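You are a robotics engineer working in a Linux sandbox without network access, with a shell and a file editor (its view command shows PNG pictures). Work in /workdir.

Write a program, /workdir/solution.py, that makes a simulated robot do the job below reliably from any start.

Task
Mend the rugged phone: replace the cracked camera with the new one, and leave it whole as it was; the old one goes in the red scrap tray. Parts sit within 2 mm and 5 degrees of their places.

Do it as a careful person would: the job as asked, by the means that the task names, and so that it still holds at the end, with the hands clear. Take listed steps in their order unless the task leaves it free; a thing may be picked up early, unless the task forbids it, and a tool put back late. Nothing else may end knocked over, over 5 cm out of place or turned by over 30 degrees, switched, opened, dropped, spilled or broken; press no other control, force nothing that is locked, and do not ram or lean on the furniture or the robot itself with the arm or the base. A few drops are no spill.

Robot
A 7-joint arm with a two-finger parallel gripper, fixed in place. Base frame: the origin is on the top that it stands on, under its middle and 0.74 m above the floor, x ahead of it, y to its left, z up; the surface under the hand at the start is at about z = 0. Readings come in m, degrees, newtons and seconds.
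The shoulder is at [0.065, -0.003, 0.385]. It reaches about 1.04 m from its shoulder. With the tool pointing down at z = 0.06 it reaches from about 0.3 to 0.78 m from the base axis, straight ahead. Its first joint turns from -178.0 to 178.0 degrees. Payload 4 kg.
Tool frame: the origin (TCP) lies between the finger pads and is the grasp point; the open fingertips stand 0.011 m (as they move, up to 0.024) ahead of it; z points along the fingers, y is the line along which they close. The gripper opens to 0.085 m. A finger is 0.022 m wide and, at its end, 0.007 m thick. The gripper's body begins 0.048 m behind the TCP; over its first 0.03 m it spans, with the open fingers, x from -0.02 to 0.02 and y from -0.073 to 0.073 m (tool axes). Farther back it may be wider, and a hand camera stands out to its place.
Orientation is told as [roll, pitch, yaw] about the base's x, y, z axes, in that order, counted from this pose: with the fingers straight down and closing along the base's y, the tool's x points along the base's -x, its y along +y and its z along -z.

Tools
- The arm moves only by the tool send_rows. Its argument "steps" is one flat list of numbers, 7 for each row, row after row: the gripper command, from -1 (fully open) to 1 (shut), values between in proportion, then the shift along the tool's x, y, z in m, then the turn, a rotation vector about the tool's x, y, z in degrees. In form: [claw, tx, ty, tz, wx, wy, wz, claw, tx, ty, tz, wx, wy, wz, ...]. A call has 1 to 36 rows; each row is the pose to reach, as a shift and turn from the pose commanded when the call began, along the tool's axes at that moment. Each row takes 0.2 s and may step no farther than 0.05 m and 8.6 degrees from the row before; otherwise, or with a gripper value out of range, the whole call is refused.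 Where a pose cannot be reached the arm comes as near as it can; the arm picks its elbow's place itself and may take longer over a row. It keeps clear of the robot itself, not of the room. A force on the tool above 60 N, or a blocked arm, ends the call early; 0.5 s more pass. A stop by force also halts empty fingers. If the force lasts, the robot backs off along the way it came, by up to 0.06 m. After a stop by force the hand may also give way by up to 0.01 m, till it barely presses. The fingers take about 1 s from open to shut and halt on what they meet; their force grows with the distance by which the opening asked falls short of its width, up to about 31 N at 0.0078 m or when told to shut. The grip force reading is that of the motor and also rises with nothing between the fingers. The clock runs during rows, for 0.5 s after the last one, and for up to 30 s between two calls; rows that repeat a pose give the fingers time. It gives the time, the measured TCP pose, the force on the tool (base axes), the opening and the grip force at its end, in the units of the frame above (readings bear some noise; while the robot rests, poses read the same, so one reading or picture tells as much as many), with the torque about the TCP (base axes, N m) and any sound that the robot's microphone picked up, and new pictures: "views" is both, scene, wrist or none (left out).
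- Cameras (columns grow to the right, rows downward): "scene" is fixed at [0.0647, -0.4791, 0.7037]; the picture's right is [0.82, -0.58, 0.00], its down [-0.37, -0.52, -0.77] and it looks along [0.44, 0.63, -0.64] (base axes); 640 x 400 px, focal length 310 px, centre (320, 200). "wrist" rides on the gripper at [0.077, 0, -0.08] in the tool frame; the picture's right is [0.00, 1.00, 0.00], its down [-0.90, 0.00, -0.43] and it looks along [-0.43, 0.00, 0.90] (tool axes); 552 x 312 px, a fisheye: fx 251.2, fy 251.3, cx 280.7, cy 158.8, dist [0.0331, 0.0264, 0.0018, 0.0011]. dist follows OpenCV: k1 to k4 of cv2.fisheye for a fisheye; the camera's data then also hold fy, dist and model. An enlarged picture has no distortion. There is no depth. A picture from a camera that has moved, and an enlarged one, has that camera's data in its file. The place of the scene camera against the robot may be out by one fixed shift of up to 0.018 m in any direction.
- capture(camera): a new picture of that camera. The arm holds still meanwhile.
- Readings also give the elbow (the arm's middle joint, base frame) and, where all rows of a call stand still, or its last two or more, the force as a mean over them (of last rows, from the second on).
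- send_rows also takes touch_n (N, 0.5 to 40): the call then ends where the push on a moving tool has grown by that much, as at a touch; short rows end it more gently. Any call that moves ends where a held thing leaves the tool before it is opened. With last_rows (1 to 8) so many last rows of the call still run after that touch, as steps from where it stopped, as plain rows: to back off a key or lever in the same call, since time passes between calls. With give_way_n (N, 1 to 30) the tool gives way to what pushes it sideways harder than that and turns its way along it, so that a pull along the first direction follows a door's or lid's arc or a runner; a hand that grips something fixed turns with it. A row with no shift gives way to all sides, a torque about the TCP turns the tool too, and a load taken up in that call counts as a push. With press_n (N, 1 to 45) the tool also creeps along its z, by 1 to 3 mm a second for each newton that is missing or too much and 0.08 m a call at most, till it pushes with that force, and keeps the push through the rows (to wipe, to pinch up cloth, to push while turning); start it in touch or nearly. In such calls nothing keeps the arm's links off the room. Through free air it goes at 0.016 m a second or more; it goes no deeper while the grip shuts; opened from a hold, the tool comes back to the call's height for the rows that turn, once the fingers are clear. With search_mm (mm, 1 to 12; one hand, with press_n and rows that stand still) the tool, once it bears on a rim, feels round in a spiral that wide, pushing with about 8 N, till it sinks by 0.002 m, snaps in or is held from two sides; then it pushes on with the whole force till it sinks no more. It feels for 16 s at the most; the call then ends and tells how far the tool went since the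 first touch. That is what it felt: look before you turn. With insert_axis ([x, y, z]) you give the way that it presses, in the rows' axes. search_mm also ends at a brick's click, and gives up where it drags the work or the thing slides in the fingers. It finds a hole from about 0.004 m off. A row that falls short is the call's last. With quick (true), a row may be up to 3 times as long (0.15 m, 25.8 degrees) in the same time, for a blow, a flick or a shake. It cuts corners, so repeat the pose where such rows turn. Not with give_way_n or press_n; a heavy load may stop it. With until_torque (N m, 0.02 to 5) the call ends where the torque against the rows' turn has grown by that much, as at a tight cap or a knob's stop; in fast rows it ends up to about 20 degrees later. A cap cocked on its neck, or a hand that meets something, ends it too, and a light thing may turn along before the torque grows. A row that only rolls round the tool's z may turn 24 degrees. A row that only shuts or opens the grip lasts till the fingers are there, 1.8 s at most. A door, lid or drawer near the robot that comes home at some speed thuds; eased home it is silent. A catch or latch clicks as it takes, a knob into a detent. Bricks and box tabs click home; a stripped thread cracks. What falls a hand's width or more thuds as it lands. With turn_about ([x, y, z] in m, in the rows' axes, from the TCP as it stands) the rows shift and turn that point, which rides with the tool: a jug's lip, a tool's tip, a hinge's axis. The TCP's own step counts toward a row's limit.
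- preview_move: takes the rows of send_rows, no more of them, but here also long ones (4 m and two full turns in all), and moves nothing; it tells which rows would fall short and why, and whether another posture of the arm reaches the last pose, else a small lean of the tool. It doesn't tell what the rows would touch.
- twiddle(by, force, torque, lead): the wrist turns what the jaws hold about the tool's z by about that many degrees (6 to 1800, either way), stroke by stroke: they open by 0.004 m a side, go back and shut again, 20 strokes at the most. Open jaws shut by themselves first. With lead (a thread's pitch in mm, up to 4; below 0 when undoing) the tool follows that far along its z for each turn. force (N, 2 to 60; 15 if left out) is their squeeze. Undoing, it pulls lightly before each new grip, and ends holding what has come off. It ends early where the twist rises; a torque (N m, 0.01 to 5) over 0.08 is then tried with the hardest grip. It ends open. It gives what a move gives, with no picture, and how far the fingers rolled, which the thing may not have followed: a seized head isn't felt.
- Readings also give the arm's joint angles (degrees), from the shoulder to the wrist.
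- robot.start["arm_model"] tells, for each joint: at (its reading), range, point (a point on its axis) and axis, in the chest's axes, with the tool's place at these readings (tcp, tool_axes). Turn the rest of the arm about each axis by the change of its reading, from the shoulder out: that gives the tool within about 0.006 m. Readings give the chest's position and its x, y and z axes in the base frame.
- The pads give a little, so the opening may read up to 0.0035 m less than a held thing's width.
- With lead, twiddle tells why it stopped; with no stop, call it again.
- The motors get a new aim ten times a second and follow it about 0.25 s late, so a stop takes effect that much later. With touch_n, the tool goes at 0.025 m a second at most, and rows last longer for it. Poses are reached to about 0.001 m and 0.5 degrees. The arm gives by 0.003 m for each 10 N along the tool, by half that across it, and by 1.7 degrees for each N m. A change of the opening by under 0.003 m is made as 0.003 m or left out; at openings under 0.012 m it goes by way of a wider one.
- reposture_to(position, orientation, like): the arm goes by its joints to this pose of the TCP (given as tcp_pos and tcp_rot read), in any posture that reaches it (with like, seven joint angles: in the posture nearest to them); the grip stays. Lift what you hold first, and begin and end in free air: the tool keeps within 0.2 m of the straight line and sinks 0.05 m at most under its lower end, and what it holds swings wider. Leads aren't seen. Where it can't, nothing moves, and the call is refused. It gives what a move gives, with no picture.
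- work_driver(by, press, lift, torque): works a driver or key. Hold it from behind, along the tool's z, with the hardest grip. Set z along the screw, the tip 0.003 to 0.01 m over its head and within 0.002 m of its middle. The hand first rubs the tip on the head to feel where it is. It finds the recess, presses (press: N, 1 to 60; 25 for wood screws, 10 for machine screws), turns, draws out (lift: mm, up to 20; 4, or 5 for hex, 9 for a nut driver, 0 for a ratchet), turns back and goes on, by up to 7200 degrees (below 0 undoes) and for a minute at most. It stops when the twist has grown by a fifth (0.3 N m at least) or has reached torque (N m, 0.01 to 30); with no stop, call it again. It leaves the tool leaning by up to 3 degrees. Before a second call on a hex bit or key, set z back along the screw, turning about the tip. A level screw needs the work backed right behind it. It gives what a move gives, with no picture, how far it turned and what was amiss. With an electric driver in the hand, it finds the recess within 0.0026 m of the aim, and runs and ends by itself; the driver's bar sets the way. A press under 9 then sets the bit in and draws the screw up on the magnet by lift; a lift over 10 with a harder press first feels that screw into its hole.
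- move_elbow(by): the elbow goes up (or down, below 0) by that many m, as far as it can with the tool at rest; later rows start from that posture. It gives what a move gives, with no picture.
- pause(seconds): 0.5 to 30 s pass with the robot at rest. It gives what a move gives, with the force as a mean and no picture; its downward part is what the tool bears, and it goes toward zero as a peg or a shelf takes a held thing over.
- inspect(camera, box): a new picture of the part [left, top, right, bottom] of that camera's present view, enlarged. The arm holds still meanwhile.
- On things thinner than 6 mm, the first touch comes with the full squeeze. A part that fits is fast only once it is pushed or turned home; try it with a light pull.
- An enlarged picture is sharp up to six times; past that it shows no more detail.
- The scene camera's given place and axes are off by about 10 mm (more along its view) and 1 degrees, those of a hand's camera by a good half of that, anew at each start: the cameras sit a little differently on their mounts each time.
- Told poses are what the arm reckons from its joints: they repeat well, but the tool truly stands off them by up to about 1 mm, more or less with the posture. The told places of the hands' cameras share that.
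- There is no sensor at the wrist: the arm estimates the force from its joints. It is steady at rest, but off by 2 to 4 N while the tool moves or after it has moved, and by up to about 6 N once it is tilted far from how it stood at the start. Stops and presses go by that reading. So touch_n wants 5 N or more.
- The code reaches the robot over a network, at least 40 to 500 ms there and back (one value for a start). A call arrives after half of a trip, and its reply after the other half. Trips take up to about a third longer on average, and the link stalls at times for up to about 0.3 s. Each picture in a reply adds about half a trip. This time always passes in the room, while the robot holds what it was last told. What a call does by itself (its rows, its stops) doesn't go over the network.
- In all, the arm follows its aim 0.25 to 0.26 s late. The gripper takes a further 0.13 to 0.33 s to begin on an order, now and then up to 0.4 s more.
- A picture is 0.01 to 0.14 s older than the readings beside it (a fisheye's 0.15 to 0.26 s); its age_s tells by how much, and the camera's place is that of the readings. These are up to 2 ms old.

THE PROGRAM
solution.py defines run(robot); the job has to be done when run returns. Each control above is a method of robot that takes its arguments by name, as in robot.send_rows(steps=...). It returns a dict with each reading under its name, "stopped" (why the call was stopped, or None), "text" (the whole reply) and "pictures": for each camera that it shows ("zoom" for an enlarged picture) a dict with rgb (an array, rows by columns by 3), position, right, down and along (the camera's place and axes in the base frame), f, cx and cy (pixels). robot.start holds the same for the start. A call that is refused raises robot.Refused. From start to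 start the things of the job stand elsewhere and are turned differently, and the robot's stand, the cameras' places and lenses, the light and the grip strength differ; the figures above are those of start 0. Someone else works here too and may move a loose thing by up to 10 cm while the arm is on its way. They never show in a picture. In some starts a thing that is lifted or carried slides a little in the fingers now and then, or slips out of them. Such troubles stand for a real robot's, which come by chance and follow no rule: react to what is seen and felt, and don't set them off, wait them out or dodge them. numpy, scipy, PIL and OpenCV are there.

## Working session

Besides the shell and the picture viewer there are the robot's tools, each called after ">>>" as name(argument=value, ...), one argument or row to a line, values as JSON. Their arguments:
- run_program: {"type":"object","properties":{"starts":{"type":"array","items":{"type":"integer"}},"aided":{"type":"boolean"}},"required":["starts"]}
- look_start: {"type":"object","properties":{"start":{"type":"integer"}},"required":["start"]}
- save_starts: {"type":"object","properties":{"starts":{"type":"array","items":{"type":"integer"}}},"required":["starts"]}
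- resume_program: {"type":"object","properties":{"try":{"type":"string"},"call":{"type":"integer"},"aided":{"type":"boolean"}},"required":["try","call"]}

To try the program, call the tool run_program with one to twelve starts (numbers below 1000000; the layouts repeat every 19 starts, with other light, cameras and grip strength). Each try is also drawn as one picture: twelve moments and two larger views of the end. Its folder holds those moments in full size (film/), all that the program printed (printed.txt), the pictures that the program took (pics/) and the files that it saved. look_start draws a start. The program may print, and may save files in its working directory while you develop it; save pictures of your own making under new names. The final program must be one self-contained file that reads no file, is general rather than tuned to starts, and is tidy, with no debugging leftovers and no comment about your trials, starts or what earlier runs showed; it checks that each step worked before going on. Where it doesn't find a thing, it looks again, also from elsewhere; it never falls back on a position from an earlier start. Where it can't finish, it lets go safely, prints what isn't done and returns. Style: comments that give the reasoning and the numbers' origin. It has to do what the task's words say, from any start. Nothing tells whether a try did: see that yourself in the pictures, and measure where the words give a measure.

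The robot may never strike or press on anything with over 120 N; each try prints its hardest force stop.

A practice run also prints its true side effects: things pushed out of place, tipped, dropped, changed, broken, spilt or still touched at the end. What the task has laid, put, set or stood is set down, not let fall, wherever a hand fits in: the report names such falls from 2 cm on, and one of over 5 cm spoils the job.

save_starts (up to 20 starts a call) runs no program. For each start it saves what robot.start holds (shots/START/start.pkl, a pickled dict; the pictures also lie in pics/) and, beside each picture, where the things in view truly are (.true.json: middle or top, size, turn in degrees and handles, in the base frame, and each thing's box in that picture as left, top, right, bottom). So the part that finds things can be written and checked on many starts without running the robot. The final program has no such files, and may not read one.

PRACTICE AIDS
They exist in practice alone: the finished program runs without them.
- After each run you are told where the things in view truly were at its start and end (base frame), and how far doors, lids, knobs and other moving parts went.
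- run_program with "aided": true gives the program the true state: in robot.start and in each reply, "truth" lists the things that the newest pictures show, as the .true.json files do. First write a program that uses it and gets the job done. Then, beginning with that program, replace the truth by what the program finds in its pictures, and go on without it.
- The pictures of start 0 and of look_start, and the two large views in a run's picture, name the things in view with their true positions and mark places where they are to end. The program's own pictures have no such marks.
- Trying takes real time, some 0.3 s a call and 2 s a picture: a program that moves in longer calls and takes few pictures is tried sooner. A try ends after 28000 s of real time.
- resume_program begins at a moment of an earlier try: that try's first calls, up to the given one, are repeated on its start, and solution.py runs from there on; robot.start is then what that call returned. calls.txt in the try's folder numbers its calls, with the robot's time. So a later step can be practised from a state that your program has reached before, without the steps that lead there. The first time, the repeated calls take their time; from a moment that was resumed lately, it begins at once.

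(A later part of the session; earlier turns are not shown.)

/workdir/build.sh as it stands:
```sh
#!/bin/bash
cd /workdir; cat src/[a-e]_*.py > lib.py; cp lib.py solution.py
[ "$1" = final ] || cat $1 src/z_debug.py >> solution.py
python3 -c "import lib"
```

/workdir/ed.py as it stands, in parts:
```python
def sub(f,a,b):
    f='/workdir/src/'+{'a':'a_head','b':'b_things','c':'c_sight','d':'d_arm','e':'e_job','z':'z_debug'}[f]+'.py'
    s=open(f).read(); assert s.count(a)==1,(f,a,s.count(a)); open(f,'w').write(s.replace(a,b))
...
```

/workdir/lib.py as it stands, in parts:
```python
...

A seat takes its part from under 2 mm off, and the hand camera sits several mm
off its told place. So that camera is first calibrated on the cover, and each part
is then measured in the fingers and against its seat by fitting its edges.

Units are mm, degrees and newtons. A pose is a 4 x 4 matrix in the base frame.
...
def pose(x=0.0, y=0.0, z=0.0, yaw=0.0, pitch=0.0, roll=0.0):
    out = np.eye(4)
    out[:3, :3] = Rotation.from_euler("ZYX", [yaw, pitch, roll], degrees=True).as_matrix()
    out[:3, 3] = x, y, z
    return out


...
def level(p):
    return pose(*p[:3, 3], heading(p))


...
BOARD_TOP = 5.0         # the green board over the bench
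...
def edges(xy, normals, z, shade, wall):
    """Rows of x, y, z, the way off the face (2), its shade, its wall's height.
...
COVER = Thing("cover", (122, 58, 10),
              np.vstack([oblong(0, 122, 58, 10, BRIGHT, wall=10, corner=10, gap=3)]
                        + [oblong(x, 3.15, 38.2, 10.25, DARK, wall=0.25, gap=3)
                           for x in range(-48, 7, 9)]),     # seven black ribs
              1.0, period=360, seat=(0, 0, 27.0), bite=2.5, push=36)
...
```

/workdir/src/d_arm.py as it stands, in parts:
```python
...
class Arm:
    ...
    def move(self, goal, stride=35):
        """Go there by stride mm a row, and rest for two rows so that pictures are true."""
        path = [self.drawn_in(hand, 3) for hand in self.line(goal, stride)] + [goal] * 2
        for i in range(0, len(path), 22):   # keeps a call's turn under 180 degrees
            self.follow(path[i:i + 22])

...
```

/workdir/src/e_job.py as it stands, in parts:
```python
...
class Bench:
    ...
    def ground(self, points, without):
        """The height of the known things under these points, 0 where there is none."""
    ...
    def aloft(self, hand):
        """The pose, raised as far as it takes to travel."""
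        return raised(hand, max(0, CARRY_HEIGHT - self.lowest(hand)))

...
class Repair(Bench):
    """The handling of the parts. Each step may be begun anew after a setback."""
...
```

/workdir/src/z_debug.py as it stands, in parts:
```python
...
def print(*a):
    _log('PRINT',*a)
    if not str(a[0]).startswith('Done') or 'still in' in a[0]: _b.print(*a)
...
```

```bash
cd /workdir && cat src/e_job.py
```

```text
# --------------------------------------------------------------------- bench

# Whatever hangs lowest travels at this height. It clears the shut phone by 5 mm,
# and a part that slips out has no farther to fall than it must.
CARRY_HEIGHT = PHONE_TOP + 5
HIGH = 300.0            # a TCP height that clears the 265 mm leaflets
LEAFLET_FOOT = 160.0    # from the phone's middle along its x, at the least


class Bench:
    """Knows where the things are, and moves the hand about to find that out."""

    def __init__(self, robot):
        self.arm = Arm(robot)
        self.where = {}         # each thing's pose when last seen
        self.held = None        # the part in the fingers
        self.in_hand = None     # its pose in the hand's frame
        self.overview = None    # a view of the bench before any part was laid on it

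    def seat(self, part):
        return self.where[PHONE] @ pose(*part.seat)

    def ground(self, points, without):
        """The height of the known things under these points, 0 where there is none."""
        highest = np.zeros(points.shape[:-1])
        for thing, where in self.where.items():
            if thing is not without:
                local, height = carry(np.linalg.inv(level(where)), points), 0
                for x, length, width, top in thing.blocks or [(0, *thing.size)]:
                    inside = np.all(np.abs(local[..., :2] - [x, 0]) < [length / 2, width / 2], -1)
                    height = np.where(inside, where[2, 3] + top, height)
                highest = np.maximum(highest, height)
        return highest

    def lowest(self, hand):
        """The height of the fingertips or of the held part, whichever is lower."""
        depth = tip_length(self.arm.width if self.held else 0)
        points = [(x, 0, -depth) for x in (-FINGER_WIDTH / 2, FINGER_WIDTH / 2)]
        if self.held:
            points += list(corners(self.held, self.in_hand))
        return carry(hand, points)[:, 2].min()

    def aloft(self, hand):
        """The pose, raised as far as it takes to travel."""
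        return raised(hand, max(0, CARRY_HEIGHT - self.lowest(hand)))

    def travel(self, goal):
        """Go to goal: up, across and down, and more gently with a part in the fingers."""
        arm = self.arm
        if self.lowest(arm.hand) < CARRY_HEIGHT - 1.5:
            arm.move(self.aloft(arm.hand), 10)
        arm.move(self.aloft(goal), 20 if self.held else 35)
        if self.lowest(goal) < CARRY_HEIGHT - 1.5:
            arm.move(goal, 10)

    def stand_over(self, place, height, yaw, slant=18):
        """Put the TCP at this height so that the camera sees place at this slant.

        At 18 degrees off the vertical, a place shows clear of the fingers.
        """
        x, _, z = self.arm.stalk[:3, 3]
        ahead = -x - (height + z - place[2]) * np.tan(np.radians(slant))
        self.travel(self.arm.drawn_in(pose(place[0], place[1], height, yaw) @ pose(ahead)))

    def spot(self, thing, guess, radius=8, swing=10, thorough=False):
        """Look for a thing near guess from where the hand is, and note its pose if it is there."""
        view = self.arm.close_view(box_round(thing, guess, radius))
        trials = [(guess, UPRIGHT)]
        if lean(guess) > 2:
            trials.append((level(guess), UPRIGHT))
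        if thorough and thing.seat:     # a part may lie higher or lower, or against something
            step = 0.06 * between(view.camera, guess)[2, 3]     # a match bears 3 % in size
            trials += [(raised(level(guess), rise), UPRIGHT) for rise in (step, -step)]
            trials += [(level(guess), tilt) for tilt in LEANING]
        found = recognise(view, thing, trials, radius, swing)
        if found is not None:
            self.where[thing] = found if thing.seat else level(found)
        return found is not None

    def find(self, thing):
        """Measure a thing from close by: where it was last, else wherever a search shows it."""
        phone, last = self.where[PHONE], self.where.get(thing)
        swing = 80 if thing is PHONE else 180   # its label looks the same from both ends

        def close_look(guess, yaw):
            if max(thing.size) < 50:    # at 32 degrees a camera hides its seat's far frame
                self.stand_over(guess[:3, 3], 72, yaw, slant=32)
            else:
                self.stand_over(guess[:3, 3], 130, yaw)
            return self.spot(thing, guess, 25, swing, thorough=True)

        # Four overlapping fields, 260 mm square, take in the board and the bench before it.
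        fields = [carry(phone, [x, y, 0]) for x in (20, -190) for y in (120, -120)]
        height = {PHONE: 0, TRAY: BOARD_TOP}.get(thing, BOARD_TOP + FOAM.size[2])
        self.arm.grip(FULL_OPENING)
        for yaw in heading(phone) + np.array([0, -80, 50]):     # from three sides
            if last is not None and close_look(last, yaw):
                return
            for x, y, _ in fields if last is None else [last[:3, 3]] + fields:
                field = pose(x, y, height, heading(phone if last is None else last))
                self.stand_over(field[:3, 3], 200, yaw)
                if (self.spot(thing, field, 130, swing, thorough=True)
                        and close_look(self.where[thing], yaw)):
                    return
        raise GiveUp(f"the {thing.name} is nowhere to be seen")

    def find_phone(self):
        """Find the shut phone by its cover, in the pictures at hand or by looking round."""
        arm, visited = self.arm, []
        leads = [lead for picture in arm.robot.start["pictures"].values()
                 for lead in orange_on_green(View(picture, told_camera(picture)))]
        lookouts = [0, 40, 80, -40, -80]    # bearings, 480 mm out: the middle of the reach
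        twist = -60     # of the hand against the arm, which leaves the wrist room both ways
        arm.grip(FULL_OPENING)
        arm.move(raised(arm.hand, max(0, HIGH - arm.hand[2, 3])))
        while True:
            # The cover in full view promises 2500. The bench is not behind the robot.
            leads = [(promise, place) for promise, place in leads
                     if promise > 300 and abs(arm.bearing(pose(*place))) < 115
                     and all(np.linalg.norm(place - other) > 60 for other in visited)]
            if leads:
                _, place = max(leads, key=lambda lead: lead[0])
                visited.append(place)
                self.stand_over(place, HIGH, arm.bearing(pose(*place)) + twist)
                if self.spot(COVER, pose(*place[:2], COVER.seat[2]), 90, 180):
                    self.where[PHONE] = pose(*self.where[COVER][:2, 3], 0,
                                             heading(self.where[COVER]))
                    return
            elif lookouts:
                arm.move(pose(*arm.shoulder[:2], HIGH, lookouts.pop(0)) @ pose(480, yaw=twist))
                visited.clear()
            else:
                raise GiveUp("the phone is nowhere to be seen")
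            leads += orange_on_green(arm.wide_view())

    def solve_mount(self, sightings):
        """Set the camera's mount and the phone's pose so that all sightings of the cover agree.

        A sighting is the camera's told pose and the cover's pose as seen from it.
        Returns the worst disagreement that is left, in mm or degrees.
        """
        noise, doubt = 0.15, np.repeat([6, 0.6], 3)     # of a fit; of the mount, as specified

        def misfit(x):
            cover = pose(x[6], x[7], COVER.seat[2] + self.arm.sag, x[8])
            errors = [numbers(between(cover, told @ pose(*x[:6]) @ seen))
                      for told, seen in sightings]
            return np.r_[np.ravel(errors) / noise, x[:6] / doubt]

        best = least_squares(misfit, np.r_[np.zeros(6), numbers(self.where[PHONE])[[0, 1, 3]]])
        self.arm.mount = pose(*best.x[:6])
        self.where[PHONE] = pose(best.x[6], best.x[7], 0, best.x[8])
        self.where[COVER] = self.seat(COVER)
        return noise * np.abs(best.fun).max()

    def calibrate(self):
        """Find how the hand camera sits, and how high the fingertips truly are."""
        arm, sightings = self.arm, []
        # Turns show the camera's place on the hand, shifts the way that it points.
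        for stand in ((-20, 0, 170, 0), (0, -30, 100, -80), (-10, -10, 85, -160),
                      (0, -60, 85, 0), (15, 0, 80, 0)):
            arm.move(arm.drawn_in(self.where[PHONE] @ pose(*stand)))
            view = arm.close_view(box_round(COVER, self.seat(COVER), 22))
            trials = [(raised(self.seat(COVER), rise), UPRIGHT) for rise in (0, -8, 8)]
            cover = recognise(view, COVER, trials, 30, 6)
            if cover is not None:
                sightings.append((told_camera(view.picture), between(view.camera, cover)))
                self.solve_mount(sightings)
        # The arm itself is only good to 1 mm, so allow twice that.
        if len(sightings) < 4 or self.solve_mount(sightings) > 2:
            raise Setback("the cover did not look the same from all sides")

        # A light touch on the cover, between its ribs and its window, ties down all heights.
        arm.grip(20)
        arm.move(self.where[PHONE] @ pose(20, 0, PHONE_TOP + tip_length(20) + 6))
        touched = arm.feel(6)
        sag = arm.hand[2, 3] - tip_length(arm.width) - PHONE_TOP
        if not touched or abs(sag) > 3:
            raise Setback("the cover was not felt where it was seen")
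        arm.move(raised(arm.hand, 15))
        arm.sag += sag
        self.solve_mount(sightings)

    def survey(self):
        """Get to know the phone, the new camera, the tray and the bare places."""
        self.find_phone()
        self.calibrate()
        self.find(NEW_CAMERA)
        self.where[FOAM] = raised(level(self.where[NEW_CAMERA]), -FOAM.size[2])
        self.find(TRAY)
        phone = self.where[PHONE]   # the free room is on the side away from the leaflet
        self.stand_over(carry(phone, [-125, -30, 0]), 250, heading(phone))
        self.overview = self.arm.wide_view()

    def bare_places(self, part):
        """Places with 25 mm round a part for the fingers, the nearest to the hand first."""
        arm, phone, cell = self.arm, self.where[PHONE], 4
        points = grid(raised(phone, BOARD_TOP), 320, cell)
        bare = is_bare(self.overview, points) & (self.ground(points, part) == 0)
        bare &= carry(np.linalg.inv(phone), points)[..., 0] < LEAFLET_FOOT - HAND_RADIUS
        room = np.ones([int(side + 50) // cell | 1 for side in part.size[:2]])
        points = points[cv2.erode(bare.astype(np.uint8), room, borderValue=0) > 0]
        offered = []
        for point in sorted(points, key=lambda p: np.linalg.norm(p - arm.hand[:3, 3])):
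            place = pose(*point, heading(phone))
            # Keep 40 mm inside both ends of the arm's reach, which begins at 300 mm.
            if (arm.reaches(raised(place, 30), spare=40) and np.hypot(*point[:2]) > 340
                    and all(np.linalg.norm(point - other) > 60 for other in offered)):
                offered.append(point)
                yield place


# ----------------------------------------------------------------------- job

GAP = 8.0       # by which the fingers open wider than a part
ATTEMPTS = 8    # at each step


class Repair(Bench):
    """The handling of the parts. Each step may be begun anew after a setback."""

    def __init__(self, robot):
        super().__init__(robot)
        self.held_width = None
        self.failed_grips = []  # each with the place where the part lay

    def grasp(self, part, turn, pitch, shift):
        """For one way of gripping a part: the hand's pose, the width, the area under a pad."""
        where = self.where[part]
        if np.abs(corners(part, where) - corners(part, level(where))).max() < 1.3:
            where = level(where)    # so slight a lean is within the fit's error
        frame = where @ pose(yaw=turn)
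        length, width = part.size[1::-1] if turn % 180 else part.size[:2]
        tips = frame @ pose(shift, 0, part.bite, 0, pitch)

        # The fingers' ends must stay 0.7 mm over all that they sweep as they close.
        outward = width / 2 + np.linspace(0.5, GAP / 2 + FINGER_THICKNESS + 1, 7)
        swept = carry(tips, list(product(np.linspace(-1, 1, 9) * (FINGER_WIDTH / 2 + 1),
                                         np.r_[-outward, outward], [0])))
        floor = min(corners(part, where)[:, 2].min(), BOARD_TOP)
        floor = np.maximum(self.ground(swept, part), floor)
        tips = raised(tips, max(0, (floor + 0.7 - swept[:, 2]).max()))

        steps = np.linspace(0.025, 0.975, 20)
        side = carry(between(tips, frame),
                     list(product((steps - 0.5) * length, [0], steps * part.size[2])))
        covered = np.mean((np.abs(side[:, 0]) < FINGER_WIDTH / 2) & (side[:, 2] > 0))
        return tips @ pose(z=tip_length(width)), width, covered * length * part.size[2]

    def best_grip(self, part):
        """Upright, in the middle and across the part, unless reach or room forbid."""
        failed = [grip for grip, place in self.failed_grips
                  if np.linalg.norm(place - self.where[part][:3, 3]) < 10]

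        def cost(grip):
            """In mm2 of pad given up; 35, half of a camera's end, hold well enough."""
            turn, pitch, shift = grip
            hand, width, area = self.grasp(part, *grip)
            if width + GAP > FULL_OPENING or not self.arm.reaches(hand):
                return np.inf
            camera = between(self.where[PHONE], hand @ self.arm.stalk)
            return (-min(area, 35)
                    + 6 * bool(turn or pitch)   # has to be put down and taken anew
                    + 0.3 * (pitch + abs(shift) + max(camera[0, 3] + 10 - LEAFLET_FOOT, 0))
                    + 2 * (abs(self.arm.wrist_roll(hand)) > 140)    # near the wrist's stop
                    + 8 * sum(turn % 180 == other[0] % 180 for other in failed)
                    + 8 * failed.count(grip))

        # Only a positive pitch lifts the hand camera away from the bench.
        grips = product((0, 180, 90, -90), (0, 8, 14, 20, 28, 36), (0, 5, -5, 10, -10))
        grip = min(grips, key=cost)
        if cost(grip) == np.inf:
            raise GiveUp(f"the {part.name} is out of reach")
        return grip

    def pick(self, part):
        """Take a part that has just been seen, and lift it clear."""
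        arm = self.arm
        grip = self.best_grip(part)
        hand, width, _ = self.grasp(part, *grip)
        self.travel(self.aloft(raised(hand, 20)))
        arm.grip(width + GAP)
        if not self.spot(part, self.where[part]):
            raise Setback(f"the {part.name} is no longer where it was")
        hand = self.grasp(part, *grip)[0]
        self.failed_grips.append((grip, self.where[part][:3, 3]))   # until it has held
        arm.follow(arm.line(raised(hand, 12), 4) + [raised(hand, h) for h in (9, 6, 3, 0)],
                   touch_n=TOUCH + 2)
        if arm.hand[2, 3] > hand[2, 3] + 1.5:
            raise Setback(f"the fingers did not get down beside the {part.name}")
        arm.grip(0)
        if abs(arm.width - width) > 2:
            arm.grip(max(width, arm.width) + GAP)
            raise Setback(f"the fingers did not close on the {part.name}")
        self.held, self.held_width = part, width
        self.in_hand = between(arm.hand, self.where[part])
        arm.sounds = ""
        arm.move(raised(arm.hand, 12), 2)   # slowly, since it may have to unclip
        self.check_hold()
        self.failed_grips.clear()

    def check_hold(self):
        """Measure the part in the fingers, where it may have slid; False if it does not show."""
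        arm, part = self.arm, self.held
        if arm.width < self.held_width / 2:
            raise Setback(f"the {part.name} is no longer in the fingers")
        # The pads give, and so hide the edges that they press on.
        x, y, _ = np.abs(carry(self.in_hand, part.edges[:, :3])).T
        in_view = (x > FINGER_WIDTH / 2 + 2) | (y < arm.width / 2 - 1.7)
        view = arm.close_view(box_round(part, arm.hand @ self.in_hand, 8))
        foot = pose(*self.in_hand[:3, 3])
        trials = [(arm.hand @ foot @ pose(pitch=pitch) @ between(foot, self.in_hand), UPRIGHT)
                  for pitch in (0, 15, -15, 30, -30)]   # it can swing about the line of closing
        found = recognise(view, replace(part, edges=part.edges[in_view]), trials, 10, 3)
        if found is not None:
            self.in_hand = between(arm.hand, found)
        return found is not None

    def held_true(self):
        """Whether the part sits in the fingers so that they have room in the phone."""
        seen = self.check_hold()
        return (seen and lean(self.in_hand) < 6 and abs(heading(self.in_hand)) < 10
                and abs(self.in_hand[0, 3]) < self.held.size[0] / 2)

    def hand_for(self, place):
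        return self.arm.leaned_out(place @ np.linalg.inv(self.in_hand))

    def hover(self, place):
        self.travel(self.aloft(self.hand_for(place)))

    def lower_onto(self, place):
        """Bring the held part down till it touches; returns how far over place that was."""
        arm, hand = self.arm, self.hand_for(place)
        near = raised(hand, place[2, 3] + 5 - self.lowest(hand))
        # The last 5 mm go slowly, and on as far again in case this is bench and not board.
        if not (arm.follow(arm.line(near, 3), touch_n=TOUCH + 1) or arm.feel(6 + BOARD_TOP)):
            raise Setback(f"the {self.held.name} found no support")
        return self.lowest(arm.hand) - place[2, 3]

    def let_go(self):
        self.where[self.held] = self.arm.hand @ self.in_hand
        self.held = None
        self.arm.grip(self.arm.width + GAP)
        self.arm.move(raised(self.arm.hand, 22), 8)

    def put_down(self):
        """Lay the held part on a bare place, and see that it lies there."""
        part = self.held
        for place in self.bare_places(part):
            self.hover(place)
            self.check_hold()
            if self.lower_onto(place) < 3:      # else something has been put there
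                self.let_go()
                if not self.spot(part, self.where[part]):
                    raise Setback(f"the {part.name} does not lie where it was put")
                return
        raise GiveUp(f"there is no room for the {part.name}")

    def take_off(self, part):
        """Lift a part off the phone and lay it aside."""
        self.where.setdefault(part, self.seat(part))
        if not self.held:
            self.find(part)
            self.pick(part)
        self.put_down()

    def scrap(self, part):
        """Lay a part in the middle of the tray, unless it lies in the tray already."""
        _, length, width, floor = TRAY.blocks[1]

        def in_tray():
            self.find(TRAY)
            self.find(part)
            offset = between(self.where[TRAY], self.where[part])[:3, 3]
            return np.all(np.abs(offset) < [length / 2, width / 2, floor + 4])

        self.where.setdefault(part, self.seat(part))
        if not self.held:
            if in_tray():
                return
            self.pick(part)
        middle = pose(*carry(self.where[TRAY], [0, 0, floor]), heading(self.where[part]))
        self.hover(middle)
        self.check_hold()
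        if self.lower_onto(middle) < 4:
            self.let_go()
        else:                   # on the rim: the tray has been moved
            self.put_down()
        if not in_tray():
            raise Setback(f"the {part.name} is not in the tray")

    def snapped(self):
        """Whether the part that was picked last has been heard to go home and stay."""
        return self.arm.sounds.rfind("snap") > self.arm.sounds.rfind("pop")

    def in_seat(self, part):
        """Whether a part lies within the task's 2 mm and 5 degrees, pushed home or not."""
        offset = numbers(between(self.seat(part), self.where[part]))
        return np.all(np.abs(offset) < [1.8, 1.8, 3, 4, 6, 6])

    def proud(self, part):
        """Look how far a part stands over its home; on its catches that is 1 mm."""
        if not (self.spot(part, self.where[part]) and self.in_seat(part)):
            raise Setback(f"the {part.name} does not lie in its seat")
        return self.where[part][2, 3] - part.seat[2]

    def press(self, part):
        """Push a part home from on top, with the fingers apart so that it goes in level."""
        arm = self.arm
        arm.grip(min(part.size[1] - 2 * FINGER_THICKNESS, 25))
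        arm.move(arm.leaned_out(raised(self.seat(part), part.size[2] + tip_length(arm.width) + 5)))
        arm.feel(5, part.push)
        arm.move(raised(arm.hand, 20), 8)
        arm.grip(FULL_OPENING)

    def fit_in(self, part):
        """Put a part into its seat in the phone and push it home."""
        if not self.held:
            self.find(part)
            if self.in_seat(part) and self.snapped():
                return
            self.pick(part)
        if not self.held_true():
            self.put_down()
            self.pick(part)
        # The cover waits beside the phone at first, so that the battery's label shows.
        self.hover(self.seat(part) @ pose(y=-65 if part is COVER else 0))
        if not self.spot(PHONE, self.where[PHONE]):
            self.put_down()
            self.find(PHONE)
            raise Setback("the phone is no longer where it was")
        self.hover(self.seat(part))
        if not self.held_true():
            raise Setback(f"the {part.name} has slid in the fingers")
        if abs(self.lower_onto(self.seat(part))) > 3.5:
            raise Setback(f"the {part.name} did not enter its seat")
        # The fingers slide at about 28 N, so a stiffer part is only settled in the grip.
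        self.arm.feel(1, part.push if part.push < 26 else 10)
        self.let_go()
        self.proud(part)
        if not self.snapped():
            self.press(part)
            if self.proud(part) > 0.6 and not self.snapped():
                # The seats are keyed, though camera and guard look alike both ways round.
                self.where[part] = self.where[part] @ pose(yaw=part.period)
                raise Setback(f"the {part.name} did not snap home")

    def recover(self):
        """Get the hand clear, and note where to look first for a part that has fallen."""
        arm = self.arm
        if self.held and arm.width < self.held_width / 2:
            fallen = level(arm.hand @ self.in_hand)
            fallen[2, 3] = max(BOARD_TOP, self.ground(fallen[:3, 3], self.held))
            self.where[self.held], self.held = fallen, None
        arm.move(self.aloft(arm.hand), 5)

    def persist(self, step, *parts):
        for attempt in range(ATTEMPTS):
            try:
                if attempt:
                    self.recover()
                return step(*parts)
            except Setback as why:
                print(f"Once more, since {why}.")
        raise GiveUp(f"{ATTEMPTS} attempts failed")

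    def withdraw(self):
        """Set down whatever is still held, and take the hand away."""
        self.recover()
        if self.held:
            self.arm.feel(self.lowest(self.arm.hand))
            self.let_go()
        self.arm.move(self.arm.drawn_in(raised(level(self.arm.hand), 100)))


def run(robot):
    job = Repair(robot)
    steps = [("finding the phone and its parts", job.survey),
             ("taking off the cover", job.take_off, COVER),
             ("taking off the guard", job.take_off, GUARD),
             ("scrapping the cracked camera", job.scrap, OLD_CAMERA),
             ("fitting the new camera", job.fit_in, NEW_CAMERA),
             ("refitting the guard", job.fit_in, GUARD),
             ("refitting the cover", job.fit_in, COVER),
             ("seeing that the cracked camera is still in the tray", job.scrap, OLD_CAMERA)]
    try:
        while steps:
            job.persist(*steps[0][1:])
            print(f"Done: {steps.pop(0)[0]}.")
    except (GiveUp, robot.Refused) as why:
        print(f"Stopping, since {why}. Not done: {', '.join(step[0] for step in steps)}.")
    try:
        job.persist(job.withdraw)
    except (GiveUp, robot.Refused) as why:
        print(f"The hand may not be clear, since {why}.")
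```

```bash
cd /workdir && grep -n "PRINT\|stopped in row.*left" runs/027_start512/log.txt; cat inj.py; cat src/z_debug.py; cat ed.py
```

```text
39:PRINT Done: finding the phone and its parts.
56:45 send 12  t 67.9 [-188.3 0.6 64.8 -0.0 -0.1 -0.2] F [0.1, 0.3, 0.5] w 42.7 j4,7 86.1 87.7 stopped in row 11: the held thing left the tool;  
57:PRINT Once more, since the part slipped out of the fingers.
63:PRINT Once more, since the cover is no longer in the fingers.
93:PRINT Done: taking off the cover.
122:PRINT Done: taking off the guard.
160:PRINT Done: scrapping the cracked camera.
192:PRINT Done: fitting the new camera.
252:PRINT Done: refitting the guard.
294:PRINT Done: refitting the cover.
302:PRINT Done: seeing that the cracked camera is still in the tray.

import random
_R=random.Random(); _done=set(); _follow=Arm.follow; _persist=Repair.persist
def persist(self,step,*p):
    _S['step']=(step.__name__,)+p+(len(_S.setdefault('steps',[])),); _S['steps'].append(1)
    if len(_S['steps'])==1: _R.seed(int(self.arm.robot.start['pictures']['wrist']['rgb'].sum()))
    return _persist(self,step,*p)
Repair.persist=persist
def follow(self,path,**o):
    j=_S['job']
    if j and j.held and self.opening==0 and not o and len(path)>=6:
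        if _S['step'] not in _done and _R.random()<(0.3 if len(path)==9 else 0.7):
            _done.add(_S['step']); k=_R.randrange(2,len(path)-2)
            _follow(self,path[:k]); self.opening=j.held_width+10
            try: _follow(self,path[k:k+3])
            except Setback: pass
            self.grip(0)
            raise Setback('INJECTED drop of '+j.held.name)
    return _follow(self,path,**o)
Arm.follow=follow


# ---- development hooks (not part of the final program)
import pickle as _pk, time as _time, builtins as _b, traceback as _tb
_LOG=open('log.txt','w'); _S={'n':0,'job':None}; _REC=[]; _FITS=[]
def _log(*a): _b.print(*a,file=_LOG,flush=True)
def print(*a):
    _log('PRINT',*a)
    if not str(a[0]).startswith('Done') or 'still in' in a[0]: _b.print(*a)
def _f(v,n=1): return '['+' '.join(f'{x:.{n}f}' for x in v)+']'
def _rel(p):
    j=_S['job']; return numbers(between(j.where[PHONE],p)) if j and PHONE in j.where else numbers(p)
class _Spy:
    def __init__(s,r): s._r=r; s.start=r.start; s.Refused=r.Refused
    def __getattr__(s,name):
        def call(**kw):
            rep=getattr(s._r,name)(**kw); _S['n']+=1
            if 'truth' in rep: _S['truth']=rep['truth']
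            if 'tcp_pos' in rep:
                j=_S['job']; h=pose(*(np.array(rep['tcp_pos'])*1e3-[0,0,j.arm.sag]),*rep['tcp_rot'][::-1])
                _log(_S['n'],name[:4],len(kw.get('steps',[]))//7,{k:v for k,v in kw.items() if k!='steps'} or '','t',rep['t'],_f(_rel(h)),'F',rep['ft_force'],'w',round(rep['grip_width']*1e3,1),'j4,7',rep['joint angles'][3],rep['joint angles'][6],(rep['stopped'] or '')[:48],'HEARD '+rep['heard'] if rep.get('heard') else '','REACH' if 'out of reach' in rep['text'] else '')
            return rep
        return call
_fit=fit
def fit(view,thing,guess,slack=None):
    r=_fit(view,thing,guess); _FITS.append((_S['n'],thing.name,view.camera,guess,slack,r[0],r[1])); _S.setdefault('q',[]).append(round(float(r[1]),2)); return r
_recognise=recognise
def recognise(view,thing,*a,**k):
    self=_S['job']; _S['q']=[]; t=_time.process_time(); r=_recognise(view,thing,*a,**k)
    _log(_S['n'],'   see',thing.name,_S['q'],None if r is None else _f(_rel(r),2),'hand '+_f(numbers(between(self.arm.hand,r)),2) if r is not None and self.held and self.held.name==thing.name else '',f'r{a[1]} {_time.process_time()-t:.1f}s'); return r
def _wrap(name):
    f=getattr(Repair,name)
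    def g(self,*a,**k):
        _S['job']=self
        _log('==',name,*[x.name for x in a if isinstance(x,Thing)]); r=f(self,*a,**k)
        if name=='calibrate': _log('mount',_f(numbers(self.arm.mount),2),'sag',round(self.arm.sag,2),'phone',_f(numbers(self.where[PHONE]),2))
        if name=='survey': _pk.dump((self.overview.picture,self.overview.camera,{t.name:p for t,p in self.where.items()}),open('survey.pkl','wb'))
        if name in('best_grip','lower_onto','proud'): _log('   ->',name,np.round(r,2))
        return r
    setattr(Repair,name,g)
for _n in 'survey find_phone calibrate pick find take_off scrap fit_in put_down let_go recover best_grip lower_onto proud press withdraw turn_over nudge'.split():
    if hasattr(Repair,_n): _wrap(_n)
_run=run
def run(robot):
    try: _run(_Spy(robot))
    except Exception: _log(_tb.format_exc()); raise
    finally: _pk.dump(_FITS,open('fits.pkl','wb'))
def sub(f,a,b):
    f='/workdir/src/'+{'a':'a_head','b':'b_things','c':'c_sight','d':'d_arm','e':'e_job','z':'z_debug'}[f]+'.py'
    s=open(f).read(); assert s.count(a)==1,(f,a,s.count(a)); open(f,'w').write(s.replace(a,b))
def cut(f,a,b,new):
    f='/workdir/src/'+{'a':'a_head','b':'b_things','c':'c_sight','d':'d_arm','e':'e_job','z':'z_debug'}[f]+'.py'
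    s=open(f).read(); i=s.index(a); j=s.index(b,i); open(f,'w').write(s[:i]+new+s[j:])
```

```bash
cd /workdir && ls runs | tail -30; ls runs/027_start512; ls runs/027_start512/film
```

```text
021_start0
021_start12
021_start3
021_start4
021_start6
021_start9
022_start1001
022_start10010
022_start11011
022_start12012
022_start2002
022_start3003
022_start4004
022_start5005
022_start6006
022_start7007
022_start8008
022_start9009
027_start512
027_start517
027_start523
027_start525
027_start537
027_start538
027_start545
027_start548
027_start550
027_start569
027_start574
027_start9009
calls.txt
film
film.png
fits.pkl
log.txt
pics
printed.txt
solution.py
survey.pkl
00_0s.png
01_23s.png
02_45s.png
03_65s.png
04_83s.png
05_109s.png
06_131s.png
07_166s.png
08_194s.png
09_228s.png
10_280s.png
11_316s.png
```

```bash
cd /workdir && sed -n 160,305p runs/027_start512/log.txt | cut -c1-200
```

```text
PRINT Done: scrapping the cracked camera.
== fit_in new camera
== find new camera
112 send 10  t 168.7 [37.5 105.7 72.1 -0.0 0.3 0.0] F [-1.2, 0.3, -1.6] w 85.1 j4,7 27.0 112.2   
113    see new camera [0.88, 0.38, 0.3] [44.86 104.75 13.37 0.02 0.35 0.04]  r25 0.2s
== pick new camera
== best_grip new camera
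   -> best_grip [0 0 0]
114 send 3  t 170.4 [44.8 105.0 67.0 -0.1 -0.1 0.0] F [-0.8, -0.9, -0.8] w 85.1 j4,7 25.9 112.6   
115 send 2  t 172.2 [44.7 104.9 66.6 -0.1 -0.1 -0.1] F [-0.7, -1.0, -0.8] w 33.9 j4,7 25.9 112.6   
116    see new camera [0.83, 0.17, 0.38] [45.08 104.99 14.09 0.06 0.20 0.20]  r8 0.1s
117 send 8 {'touch_n': 8} t 174.7 [45.4 105.0 39.3 -0.1 -0.1 -0.1] F [0.4, -0.9, -0.3] w 33.9 j4,7 25.0 112.8   
118 send 2  t 176.3 [45.4 104.9 39.4 0.4 -0.1 -0.1] F [0.9, -1.0, -0.4] w 25.9 j4,7 25.0 113.3   
119 send 9  t 178.7 [45.5 105.1 50.7 0.4 -0.1 -0.1] F [1.3, -0.6, -0.4] w 25.9 j4,7 25.1 113.3   
120    see new camera [0.88, 0.3, 0.33] [45.14 105.15 25.53 0.18 0.13 0.05] hand [-0.39 0.10 -25.16 -0.17 0.23 0.15] r10 0.1s
121    see new camera [0.86, 0.36, 0.32] [45.12 105.14 25.45 0.30 0.15 0.21] hand [-0.40 0.09 -25.24 -0.05 0.25 0.31] r10 0.1s
122 send 4  t 180.6 [45.2 104.8 67.1 0.4 -0.1 -0.1] F [0.6, 0.3, -0.6] w 25.9 j4,7 25.7 113.2   
123 send 8  t 182.8 [38.1 -0.6 67.0 -0.1 -0.0 -0.1] F [0.3, 0.4, 0.1] w 25.9 j4,7 64.8 108.9   
124    see phone [0.91, 0.56, 0.12] [0.13 -0.03 -0.02 0.02 0.09 0.04]  r8 0.1s
125 send 3  t 184.3 [38.8 0.8 67.3 -0.2 -0.4 -0.5] F [0.5, 0.1, 0.1] w 25.9 j4,7 64.2 108.7   
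126    see new camera [0.75, 0.22, 0.25, 0.2, 0.23, 0.72, 0.25, 0.21, 0.21, 0.29, 0.75, 0.22, 0.17] [38.59 0.74 41.23 -0.26 -0.13 -0.23] hand [-0.36 0.12 -26.08 -0.09 0.27 0.27] r10 0.2s
== lower_onto
127 send 4 {'touch_n': 7} t 186.1 [38.0 -0.4 58.6 0.3 0.0 -0.1] F [-0.2, 0.2, -0.4] w 25.9 j4,7 64.7 109.2   
128 send 18 {'touch_n': 6} t 188.7 [38.3 0.3 54.4 0.3 -0.1 0.0] F [-0.8, 0.7, 0.4] w 25.9 j4,7 64.7 109.1 stopped in row 10: the force on the tool changed  
   -> lower_onto 1.05
129 send 26 {'touch_n': 22} t 192.7 [38.7 0.3 52.4 0.3 -0.2 0.0] F [-0.4, 1.1, 0.4] w 25.9 j4,7 64.7 109.0 stopped in row 17: the force on the tool changed HEARD snap 
== let_go
130 send 2  t 194.1 [37.8 -0.3 52.5 0.3 -0.2 0.0] F [-0.8, 0.9, -0.4] w 33.9 j4,7 65.0 108.9   
131 send 5  t 195.7 [38.2 -0.2 74.8 0.3 -0.2 0.0] F [0.0, 0.3, -0.2] w 33.9 j4,7 65.0 109.1   
== proud new camera
132    see new camera [0.91, 0.27, 0.39] [37.77 0.11 26.96 0.09 0.11 -0.00]  r8 0.1s
   -> proud -0.26
PRINT Done: fitting the new camera.
== fit_in camera guard
== find camera guard
133 send 2  t 197.8 [38.0 -0.3 74.4 0.3 -0.2 0.0] F [-0.2, 0.3, -0.1] w 85.1 j4,7 65.0 109.1   
134 send 6  t 199.6 [-43.5 104.4 71.2 -0.2 -0.1 -0.1] F [-0.1, 0.5, 0.9] w 85.1 j4,7 44.6 102.4   
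135    see camera guard [] None  r25 2.8s
136 send 6  t 204.4 [-37.9 103.9 200.2 0.3 -0.1 0.0] F [-0.5, -0.5, -0.1] w 85.1 j4,7 39.2 104.6   
137    see camera guard [0.92, 0.72, 0.48] [10.98 164.35 8.19 5.58 2.13 -4.25]  r130 1.2s
138 send 6  t 207.6 [-10.8 140.2 71.9 -0.2 0.0 -0.2] F [-0.9, 0.3, 0.0] w 85.1 j4,7 17.9 108.8   
139    see camera guard [0.88, 0.42, 0.42] [13.66 166.26 5.17 7.77 0.21 0.18]  r25 0.2s
== pick camera guard
== best_grip camera guard
   -> best_grip [-90   8   0]
140 send 13  t 211.3 [13.6 163.4 67.5 -82.2 8.1 -0.1] F [0.5, -1.5, 0.0] w 85.1 j4,7 23.9 30.9   
141 send 2  t 213.3 [13.6 163.3 67.3 -82.2 8.1 -0.1] F [0.5, -1.4, 0.1] w 28.3 j4,7 23.9 31.0   
142    see camera guard [0.87, 0.88, 0.35] [13.27 166.04 4.87 7.76 -0.11 0.20]  r8 0.1s
143 send 11 {'touch_n': 8} t 216.4 [13.9 162.5 31.1 -82.2 8.1 -0.1] F [0.0, 0.0, 1.0] w 28.3 j4,7 23.1 31.3   
144 send 2  t 218.0 [14.0 162.4 31.0 -82.2 8.1 -0.1] F [0.1, 0.0, 1.1] w 20.3 j4,7 23.2 31.3   
145 send 8  t 220.3 [14.0 162.7 43.7 -82.2 8.1 -0.1] F [-0.8, 0.4, 0.3] w 20.3 j4,7 23.4 31.2   
146    see camera guard [0.75, 0.78, 0.75, 0.75, 0.2, 0.12, 0.83, 0.14, 0.15] [12.40 167.02 17.80 7.66 -0.19 0.53] hand [-0.85 -0.97 -26.29 89.86 -0.31 -7.57] r10 0.2s
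147    see camera guard [0.79, 0.86, 0.12] [12.36 166.93 17.68 7.73 -0.41 0.57] hand [-0.75 -1.02 -26.40 89.96 -0.52 -7.53] r10 0.1s
== put_down
148 send 5  t 222.6 [14.2 162.7 67.5 -82.2 8.1 -0.1] F [-0.9, 0.4, 0.0] w 20.3 j4,7 23.9 31.0   
149 send 6  t 224.4 [-27.8 107.6 68.2 -90.1 7.7 -0.4] F [-0.4, 0.7, 0.5] w 20.3 j4,7 55.7 18.4   
150    see camera guard [0.77, 0.12, 0.69, 0.81, 0.21, 0.19] [-29.05 112.64 43.75 -0.28 0.26 1.36] hand [-1.73 -1.05 -24.93 89.76 -0.17 -6.34] r10 0.1s
== lower_onto
151 send 12 {'touch_n': 7} t 227.8 [-26.2 108.0 35.4 -90.1 6.4 -0.3] F [-1.2, 1.1, 1.0] w 20.3 j4,7 52.8 18.4   
152 send 18 {'touch_n': 6} t 230.3 [-25.7 108.0 31.8 -90.1 6.5 -0.2] F [-0.6, -0.2, 1.4] w 20.3 j4,7 52.8 18.3 stopped in row 9: the force on the tool changed   
   -> lower_onto 1.64
== let_go
153 send 2  t 231.7 [-26.1 107.2 31.7 -89.8 6.3 0.0] F [-0.2, -0.2, 0.5] w 28.0 j4,7 53.0 18.4   
154 send 5  t 233.3 [-26.3 107.4 53.5 -89.8 6.3 0.0] F [-0.8, -0.5, 0.1] w 28.0 j4,7 53.3 18.3   
155    see camera guard [0.78, 0.35, 0.42] [-27.32 111.34 4.74 0.23 -0.17 0.03]  r8 0.1s
== pick camera guard
== best_grip camera guard
   -> best_grip [0 0 0]
156 send 4  t 235.1 [-25.9 107.9 67.2 -89.8 6.3 0.0] F [-1.2, 1.2, -0.2] w 28.0 j4,7 53.2 18.4   
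157 send 15  t 238.7 [-27.5 111.3 66.4 0.2 0.2 0.1] F [-0.3, 0.4, -0.1] w 28.0 j4,7 39.3 102.0   
158 send 2  t 240.1 [-27.6 111.3 66.4 0.2 0.2 0.1] F [-0.3, 0.3, 0.0] w 42.0 j4,7 39.3 102.0   
159    see camera guard [0.89, 0.87, 0.88] [-27.56 111.44 4.41 0.24 0.46 -0.03]  r8 0.1s
160 send 11 {'touch_n': 8} t 243.2 [-27.2 111.0 29.1 0.2 -0.1 -0.3] F [-1.0, 0.2, 0.4] w 42.0 j4,7 38.0 102.0   
161 send 2  t 244.8 [-27.2 111.1 29.3 0.2 -0.1 -0.3] F [-0.9, 0.0, 0.4] w 33.6 j4,7 38.0 101.9   
162 send 9  t 247.2 [-27.5 110.9 40.8 0.2 -0.1 -0.3] F [-0.5, 0.1, -0.8] w 33.6 j4,7 38.6 101.9   
163    see camera guard [0.89, 0.44, 0.91] [-27.58 110.46 16.81 0.11 0.22 0.10] hand [-0.12 -0.29 -24.00 -0.11 0.32 0.40] r10 0.1s
164 send 5  t 249.1 [-27.6 111.4 66.9 0.2 -0.1 -0.3] F [-0.4, 0.1, -0.3] w 33.6 j4,7 38.8 101.9   
165 send 9  t 251.5 [38.4 0.1 65.1 0.2 -0.1 -0.3] F [0.6, 0.4, -0.8] w 33.6 j4,7 64.3 104.0   
166    see phone [0.94, 0.11, 0.59] [-0.07 0.38 -0.25 0.04 0.08 0.03]  r8 0.1s
167 send 3  t 253.0 [37.5 0.4 66.4 0.2 -0.1 -0.3] F [0.8, 0.1, -0.8] w 33.6 j4,7 64.2 104.0   
168    see camera guard [0.78, 0.28, 0.21, 0.79, 0.77, 0.11, 0.38, 0.3, 0.42, 0.23, 0.2, 0.51, 0.23, 0.21] [37.88 0.14 39.77 -0.09 -0.48 -0.26] hand [0.31 -0.08 -26.59 -0.27 -0.38 0.04] r10 0.3s
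== lower_onto
169 send 3 {'touch_n': 7} t 254.7 [37.8 0.3 58.6 0.2 -0.1 -0.3] F [0.2, -0.3, -0.3] w 33.6 j4,7 64.1 103.9   
170 send 18 {'touch_n': 6} t 257.0 [37.9 0.4 54.8 0.2 -0.1 -0.3] F [0.3, -0.1, 0.5] w 33.6 j4,7 64.1 103.9 stopped in row 9: the force on the tool changed   
   -> lower_onto 0.8
171 send 28 {'touch_n': 24} t 261.3 [38.9 0.3 50.5 0.2 -0.1 -0.3] F [0.2, -0.3, 1.2] w 33.6 j4,7 64.0 103.8 stopped in row 18: the force on the tool changed HEARD snap 
== let_go
172 send 2  t 262.7 [38.0 0.9 50.4 0.2 -0.1 -0.3] F [0.4, 0.0, 0.3] w 42.0 j4,7 63.9 103.7   
173 send 5  t 264.3 [38.1 0.7 71.9 0.2 -0.1 -0.3] F [-0.9, 0.2, 0.2] w 42.0 j4,7 64.0 104.0   
== proud camera guard
174    see camera guard [0.87, 0.88, 0.86] [38.02 0.31 27.32 -0.05 0.08 0.05]  r8 0.1s
   -> proud -0.15
PRINT Done: refitting the guard.
== fit_in cover
== find cover
175 send 2  t 266.4 [37.8 0.3 71.7 0.2 -0.1 -0.3] F [-0.7, 0.5, 0.1] w 85.1 j4,7 64.1 104.0   
176 send 9  t 268.8 [-179.3 -3.5 131.1 0.1 0.1 0.1] F [-0.7, 0.3, 0.1] w 85.1 j4,7 85.7 80.2   
177    see cover [0.85, 0.66, 0.62] [-188.83 -3.18 -0.19 0.16 0.02 -0.00]  r25 0.5s
== pick cover
== best_grip cover
   -> best_grip [0 0 0]
178 send 4  t 271.0 [-188.8 -2.7 66.5 0.1 0.1 0.1] F [-0.1, 0.3, -0.7] w 85.1 j4,7 86.7 76.9   
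179 send 2  t 272.4 [-188.8 -2.7 66.4 0.1 0.1 0.1] F [0.0, 0.3, -0.7] w 66.5 j4,7 86.7 76.9   
180    see cover [0.92, 0.72, 0.71] [-188.49 -3.31 0.48 0.21 0.07 0.07]  r8 0.1s
181 send 13 {'touch_n': 8} t 275.9 [-188.0 -3.6 22.2 0.1 0.1 0.1] F [-0.3, 0.5, 0.1] w 66.5 j4,7 86.3 75.6   
182 send 2  t 277.8 [-188.5 -3.1 22.6 0.1 0.0 -0.1] F [-0.1, 0.7, 0.5] w 58.1 j4,7 86.1 75.5   
183 send 9  t 280.3 [-188.7 -3.5 34.3 0.1 -0.1 -0.1] F [-0.9, 1.0, 0.3] w 58.1 j4,7 86.4 75.7   
184    see cover [0.93, 0.68, 0.72] [-189.05 -3.74 12.03 0.07 -0.13 -0.16] hand [-0.35 -0.19 -22.23 -0.01 -0.03 -0.06] r10 0.1s
185    see cover [0.95, 0.66, 0.7] [-189.05 -3.76 12.00 0.06 -0.13 -0.16] hand [-0.36 -0.21 -22.25 -0.02 -0.03 -0.06] r10 0.1s
186 send 6  t 282.6 [-188.5 -3.0 64.4 0.1 -0.1 -0.1] F [-0.3, 0.4, -1.3] w 58.1 j4,7 86.6 77.5   
187 send 13  t 285.8 [0.6 -65.4 64.7 0.1 -0.1 -0.1] F [0.1, 0.0, 0.0] w 58.1 j4,7 84.3 97.1   
188    see phone [0.93, 0.56, 0.11] [0.21 0.47 0.30 0.05 0.12 0.16]  r8 0.1s
189 send 6  t 287.9 [0.0 0.8 65.0 0.1 0.1 0.5] F [-0.5, 0.6, -0.7] w 58.1 j4,7 70.2 98.6   
190    see cover [0.91, 0.7, 0.74] [-0.32 0.94 42.83 0.10 0.02 0.47] hand [-0.30 -0.03 -22.12 -0.02 -0.08 -0.03] r10 0.1s
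== lower_onto
191 send 4 {'touch_n': 7} t 289.5 [0.3 0.0 53.3 0.1 0.1 -0.2] F [-1.0, 0.8, 0.3] w 58.1 j4,7 69.2 98.6   
192 send 18 {'touch_n': 6} t 291.8 [0.7 0.2 50.3 0.1 0.1 -0.2] F [-1.0, 0.2, 1.4] w 58.1 j4,7 69.2 98.5 stopped in row 8: the force on the tool changed   
   -> lower_onto 0.99
193 send 12 {'touch_n': 10} t 293.9 [0.8 0.2 50.2 0.1 0.1 -0.2] F [-0.8, 0.0, 2.1] w 58.1 j4,7 69.2 98.5 stopped in row 7: the force on the tool changed   
== let_go
194 send 2  t 295.3 [0.8 0.2 50.1 0.1 0.1 -0.2] F [-0.5, 0.7, 0.7] w 66.5 j4,7 69.2 98.5   
195 send 5  t 296.9 [0.4 -0.8 71.6 0.1 0.1 -0.2] F [-0.9, 1.2, -0.2] w 66.5 j4,7 69.6 98.8   
== proud cover
196    see cover [0.92, 0.67, 0.7] [0.10 -0.01 28.13 0.10 0.10 0.02]  r8 0.1s
   -> proud 1.17
== press cover
197 send 2  t 299.0 [0.4 -0.9 71.3 0.1 0.1 -0.2] F [-0.9, 1.2, -0.2] w 25.2 j4,7 69.6 98.8   
198 send 3  t 300.2 [-0.0 0.5 66.3 -0.4 0.1 -0.2] F [-1.5, 0.7, 0.7] w 25.2 j4,7 69.4 98.3   
199 send 34 {'touch_n': 36} t 305.4 [0.5 1.5 60.8 -0.5 0.2 -0.4] F [-1.9, 1.0, 2.8] w 24.5 j4,7 68.7 98.2 stopped in row 23: the force on the tool changed HEARD snap 
200 send 5  t 307.0 [0.6 0.1 79.3 -0.5 -0.2 0.0] F [-0.4, 1.7, -1.2] w 24.8 j4,7 69.8 98.1   
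201 send 2  t 309.0 [0.4 0.3 79.0 -0.5 -0.2 0.0] F [-0.7, 1.7, -1.0] w 85.1 j4,7 69.8 98.1   
== proud cover
202    see cover [0.91, 0.7, 0.73] [0.17 0.03 26.96 0.01 0.10 0.10]  r8 0.1s
   -> proud -0.0
PRINT Done: refitting the cover.
== scrap cracked camera
== find scrap tray
203 send 8  t 311.5 [50.5 -149.5 129.9 0.0 0.1 0.2] F [-0.7, 1.2, 0.0] w 85.1 j4,7 92.3 105.6   
204    see scrap tray [0.85, 0.51, 0.54] [40.16 -150.54 4.08 -0.01 0.09 0.02]  r25 0.1s
== find cracked camera
205 send 4  t 313.2 [27.2 -151.2 72.4 0.0 0.1 0.2] F [0.4, 0.8, -0.4] w 85.1 j4,7 96.6 99.8   
206    see cracked camera [0.88, 0.4, 0.4] [39.27 -149.86 9.00 0.26 0.20 0.24]  r25 0.2s
PRINT Done: seeing that the cracked camera is still in the tray.
== withdraw
== recover
207 send 3  t 314.8 [27.4 -151.2 72.4 0.0 0.1 0.2] F [0.3, 0.7, -0.6] w 85.1 j4,7 96.6 99.8   
```

```bash
cd /workdir && python3 - <<'E'
from ed import *
sub('e','''        arm = self.arm
        if self.held and arm.width < self.held_width / 2:
            fallen = level(arm.hand @ self.in_hand)
            fallen[2, 3] = max(BOARD_TOP, self.ground(fallen[:3, 3], self.held))
            self.where[self.held], self.held = fallen, None
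        arm.move(self.aloft(arm.hand), 5)
''','''        arm = self.arm
        arm.move(self.aloft(arm.hand), 5)   # this also gives emptied fingers time to shut
        if self.held and arm.width < self.held_width / 2:
            fallen = level(arm.hand @ self.in_hand)
            fallen[2, 3] = max(BOARD_TOP, self.ground(fallen[:3, 3], self.held))
            self.where[self.held], self.held = fallen, None
''')
sub('a','''A seat takes its part from under 2 mm off, and the hand camera sits several mm
off its told place. So that camera is first calibrated on the cover, and each part
is then measured in the fingers and against its seat by fitting its edges.
''','''A seat takes its part from under 2 mm off, and the hand camera sits several mm
off its told place. So that camera is first calibrated on the cover, and each
part is then measured in the fingers and against its seat by fitting its edges.
''')
E
cat > inj2.py <<'E'

_fit_in=Repair.fit_in; _turned=set()
def fit_in(self,part):
    if part not in _turned and part is not COVER:
        _turned.add(part); self.where[part]=self.where[part]@pose(yaw=180); print('INJECTED turn',part.name)
    return _fit_in(self,part)
Repair.fit_in=fit_in
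E
./build.sh inj2.py
```

```text
(no output)
```

>>> run_program(
  starts=[3,6],
  aided=true,
)

```text
start 3: the program ran to its end; ended at 311 s after 188 calls; force stops 0; side effects: none; picture: runs/028_start3/film.png
truly, at the start (base frame, m): clamped phone middle [0.207, 0.574, 0.019], turned -88.0 degrees; new camera middle [0.248, 0.681, 0.017], turned -88.0 degrees; camera guard middle [0.245, 0.575, 0.031], turned -88.0 degrees; rugged cover middle [0.207, 0.574, 0.032], turned -88.0 degrees; cracked camera middle [0.245, 0.575, 0.03], turned -88.0 degrees; scrap top [0.253, 0.425, 0.009], turned -88.0 degrees; red scrap tray middle [0.253, 0.425, 0.015], turned -88.0 degrees; long battery middle [0.253, 0.28, 0.016], turned -90.0 degrees; green job board middle [0.207, 0.574, 0.007], turned -88.0 degrees; new screen middle [0.18, 0.205, 0.016], turned -90.0 degrees; red silicone pad middle [0.327, 0.205, 0.017], turned -90.0 degrees; parts board middle [0.253, 0.187, 0.007], turned -90.0 degrees; leaflet middle [0.47, 0.611, 0.133], turned -84.0 degrees; blue silicone pad middle [0.18, 0.115, 0.016], turned -90.0 degrees; open handset middle [0.327, 0.115, 0.017], turned -90.0 degrees
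truly, at the end (base frame, m): clamped phone middle [0.208, 0.575, 0.019], turned -88.0 degrees; new camera middle [0.246, 0.577, 0.03], turned 92.0 degrees; camera guard middle [0.246, 0.577, 0.031], turned 93.0 degrees; rugged cover middle [0.208, 0.575, 0.032], turned -88.0 degrees; cracked camera middle [0.253, 0.426, 0.012], turned -88.0 degrees; scrap top [0.253, 0.426, 0.009], turned -88.0 degrees; red scrap tray middle [0.253, 0.426, 0.015], turned -88.0 degrees; long battery middle [0.253, 0.28, 0.016], turned -90.0 degrees; green job board middle [0.207, 0.574, 0.007], turned -88.0 degrees; new screen middle [0.18, 0.205, 0.016], turned -90.0 degrees; red silicone pad middle [0.327, 0.205, 0.017], turned -90.0 degrees; parts board middle [0.253, 0.187, 0.007], turned -90.0 degrees; leaflet middle [0.47, 0.611, 0.133], turned -84.0 degrees; blue silicone pad middle [0.18, 0.115, 0.016], turned -90.0 degrees; open handset middle [0.327, 0.115, 0.017], turned -90.0 degrees
INJECTED turn new camera
INJECTED turn camera guard
Once more, since the part slipped out of the fingers.
Done: seeing that the cracked camera is still in the tray.

start 6: the program ran to its end; ended at 269 s after 179 calls; force stops 0; side effects: none; picture: runs/028_start6/film.png
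truly, at the start (base frame, m): clamped phone middle [0.569, 0.261, 0.019], turned -129.0 degrees; new camera middle [0.669, 0.316, 0.017], turned -129.0 degrees; rugged cover middle [0.569, 0.261, 0.032], turned -129.0 degrees; scrap top [0.507, 0.119, 0.009], turned -129.0 degrees; green job board middle [0.569, 0.261, 0.007], turned -129.0 degrees; red scrap tray middle [0.507, 0.119, 0.015], turned -129.0 degrees; new screen middle [0.272, 0.018, 0.016], turned -135.0 degrees; long battery middle [0.377, 0.019, 0.016], turned -135.0 degrees
truly, at the end (base frame, m): clamped phone middle [0.57, 0.262, 0.019], turned -128.0 degrees; new camera middle [0.6, 0.238, 0.03], turned 51.0 degrees; camera guard middle [0.6, 0.238, 0.031], turned 52.0 degrees; rugged cover middle [0.57, 0.262, 0.032], turned -128.0 degrees; cracked camera middle [0.507, 0.119, 0.012], turned -128.0 degrees; scrap top [0.507, 0.119, 0.009], turned -128.0 degrees; red scrap tray middle [0.507, 0.119, 0.015], turned -128.0 degrees; long battery middle [0.377, 0.019, 0.016], turned -135.0 degrees; green job board middle [0.569, 0.262, 0.007], turned -128.0 degrees; red silicone pad middle [0.376, -0.086, 0.017], turned -135.0 degrees; leaflet middle [0.78, 0.089, 0.133], turned -133.0 degrees; new screen middle [0.272, 0.018, 0.016], turned -135.0 degrees; parts board middle [0.311, -0.047, 0.007], turned -135.0 degrees; open handset middle [0.313, -0.15, 0.017], turned -135.0 degrees; blue silicone pad middle [0.209, -0.046, 0.016], turned -135.0 degrees
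INJECTED turn new camera
INJECTED turn camera guard
Done: seeing that the cracked camera is still in the tray.
```

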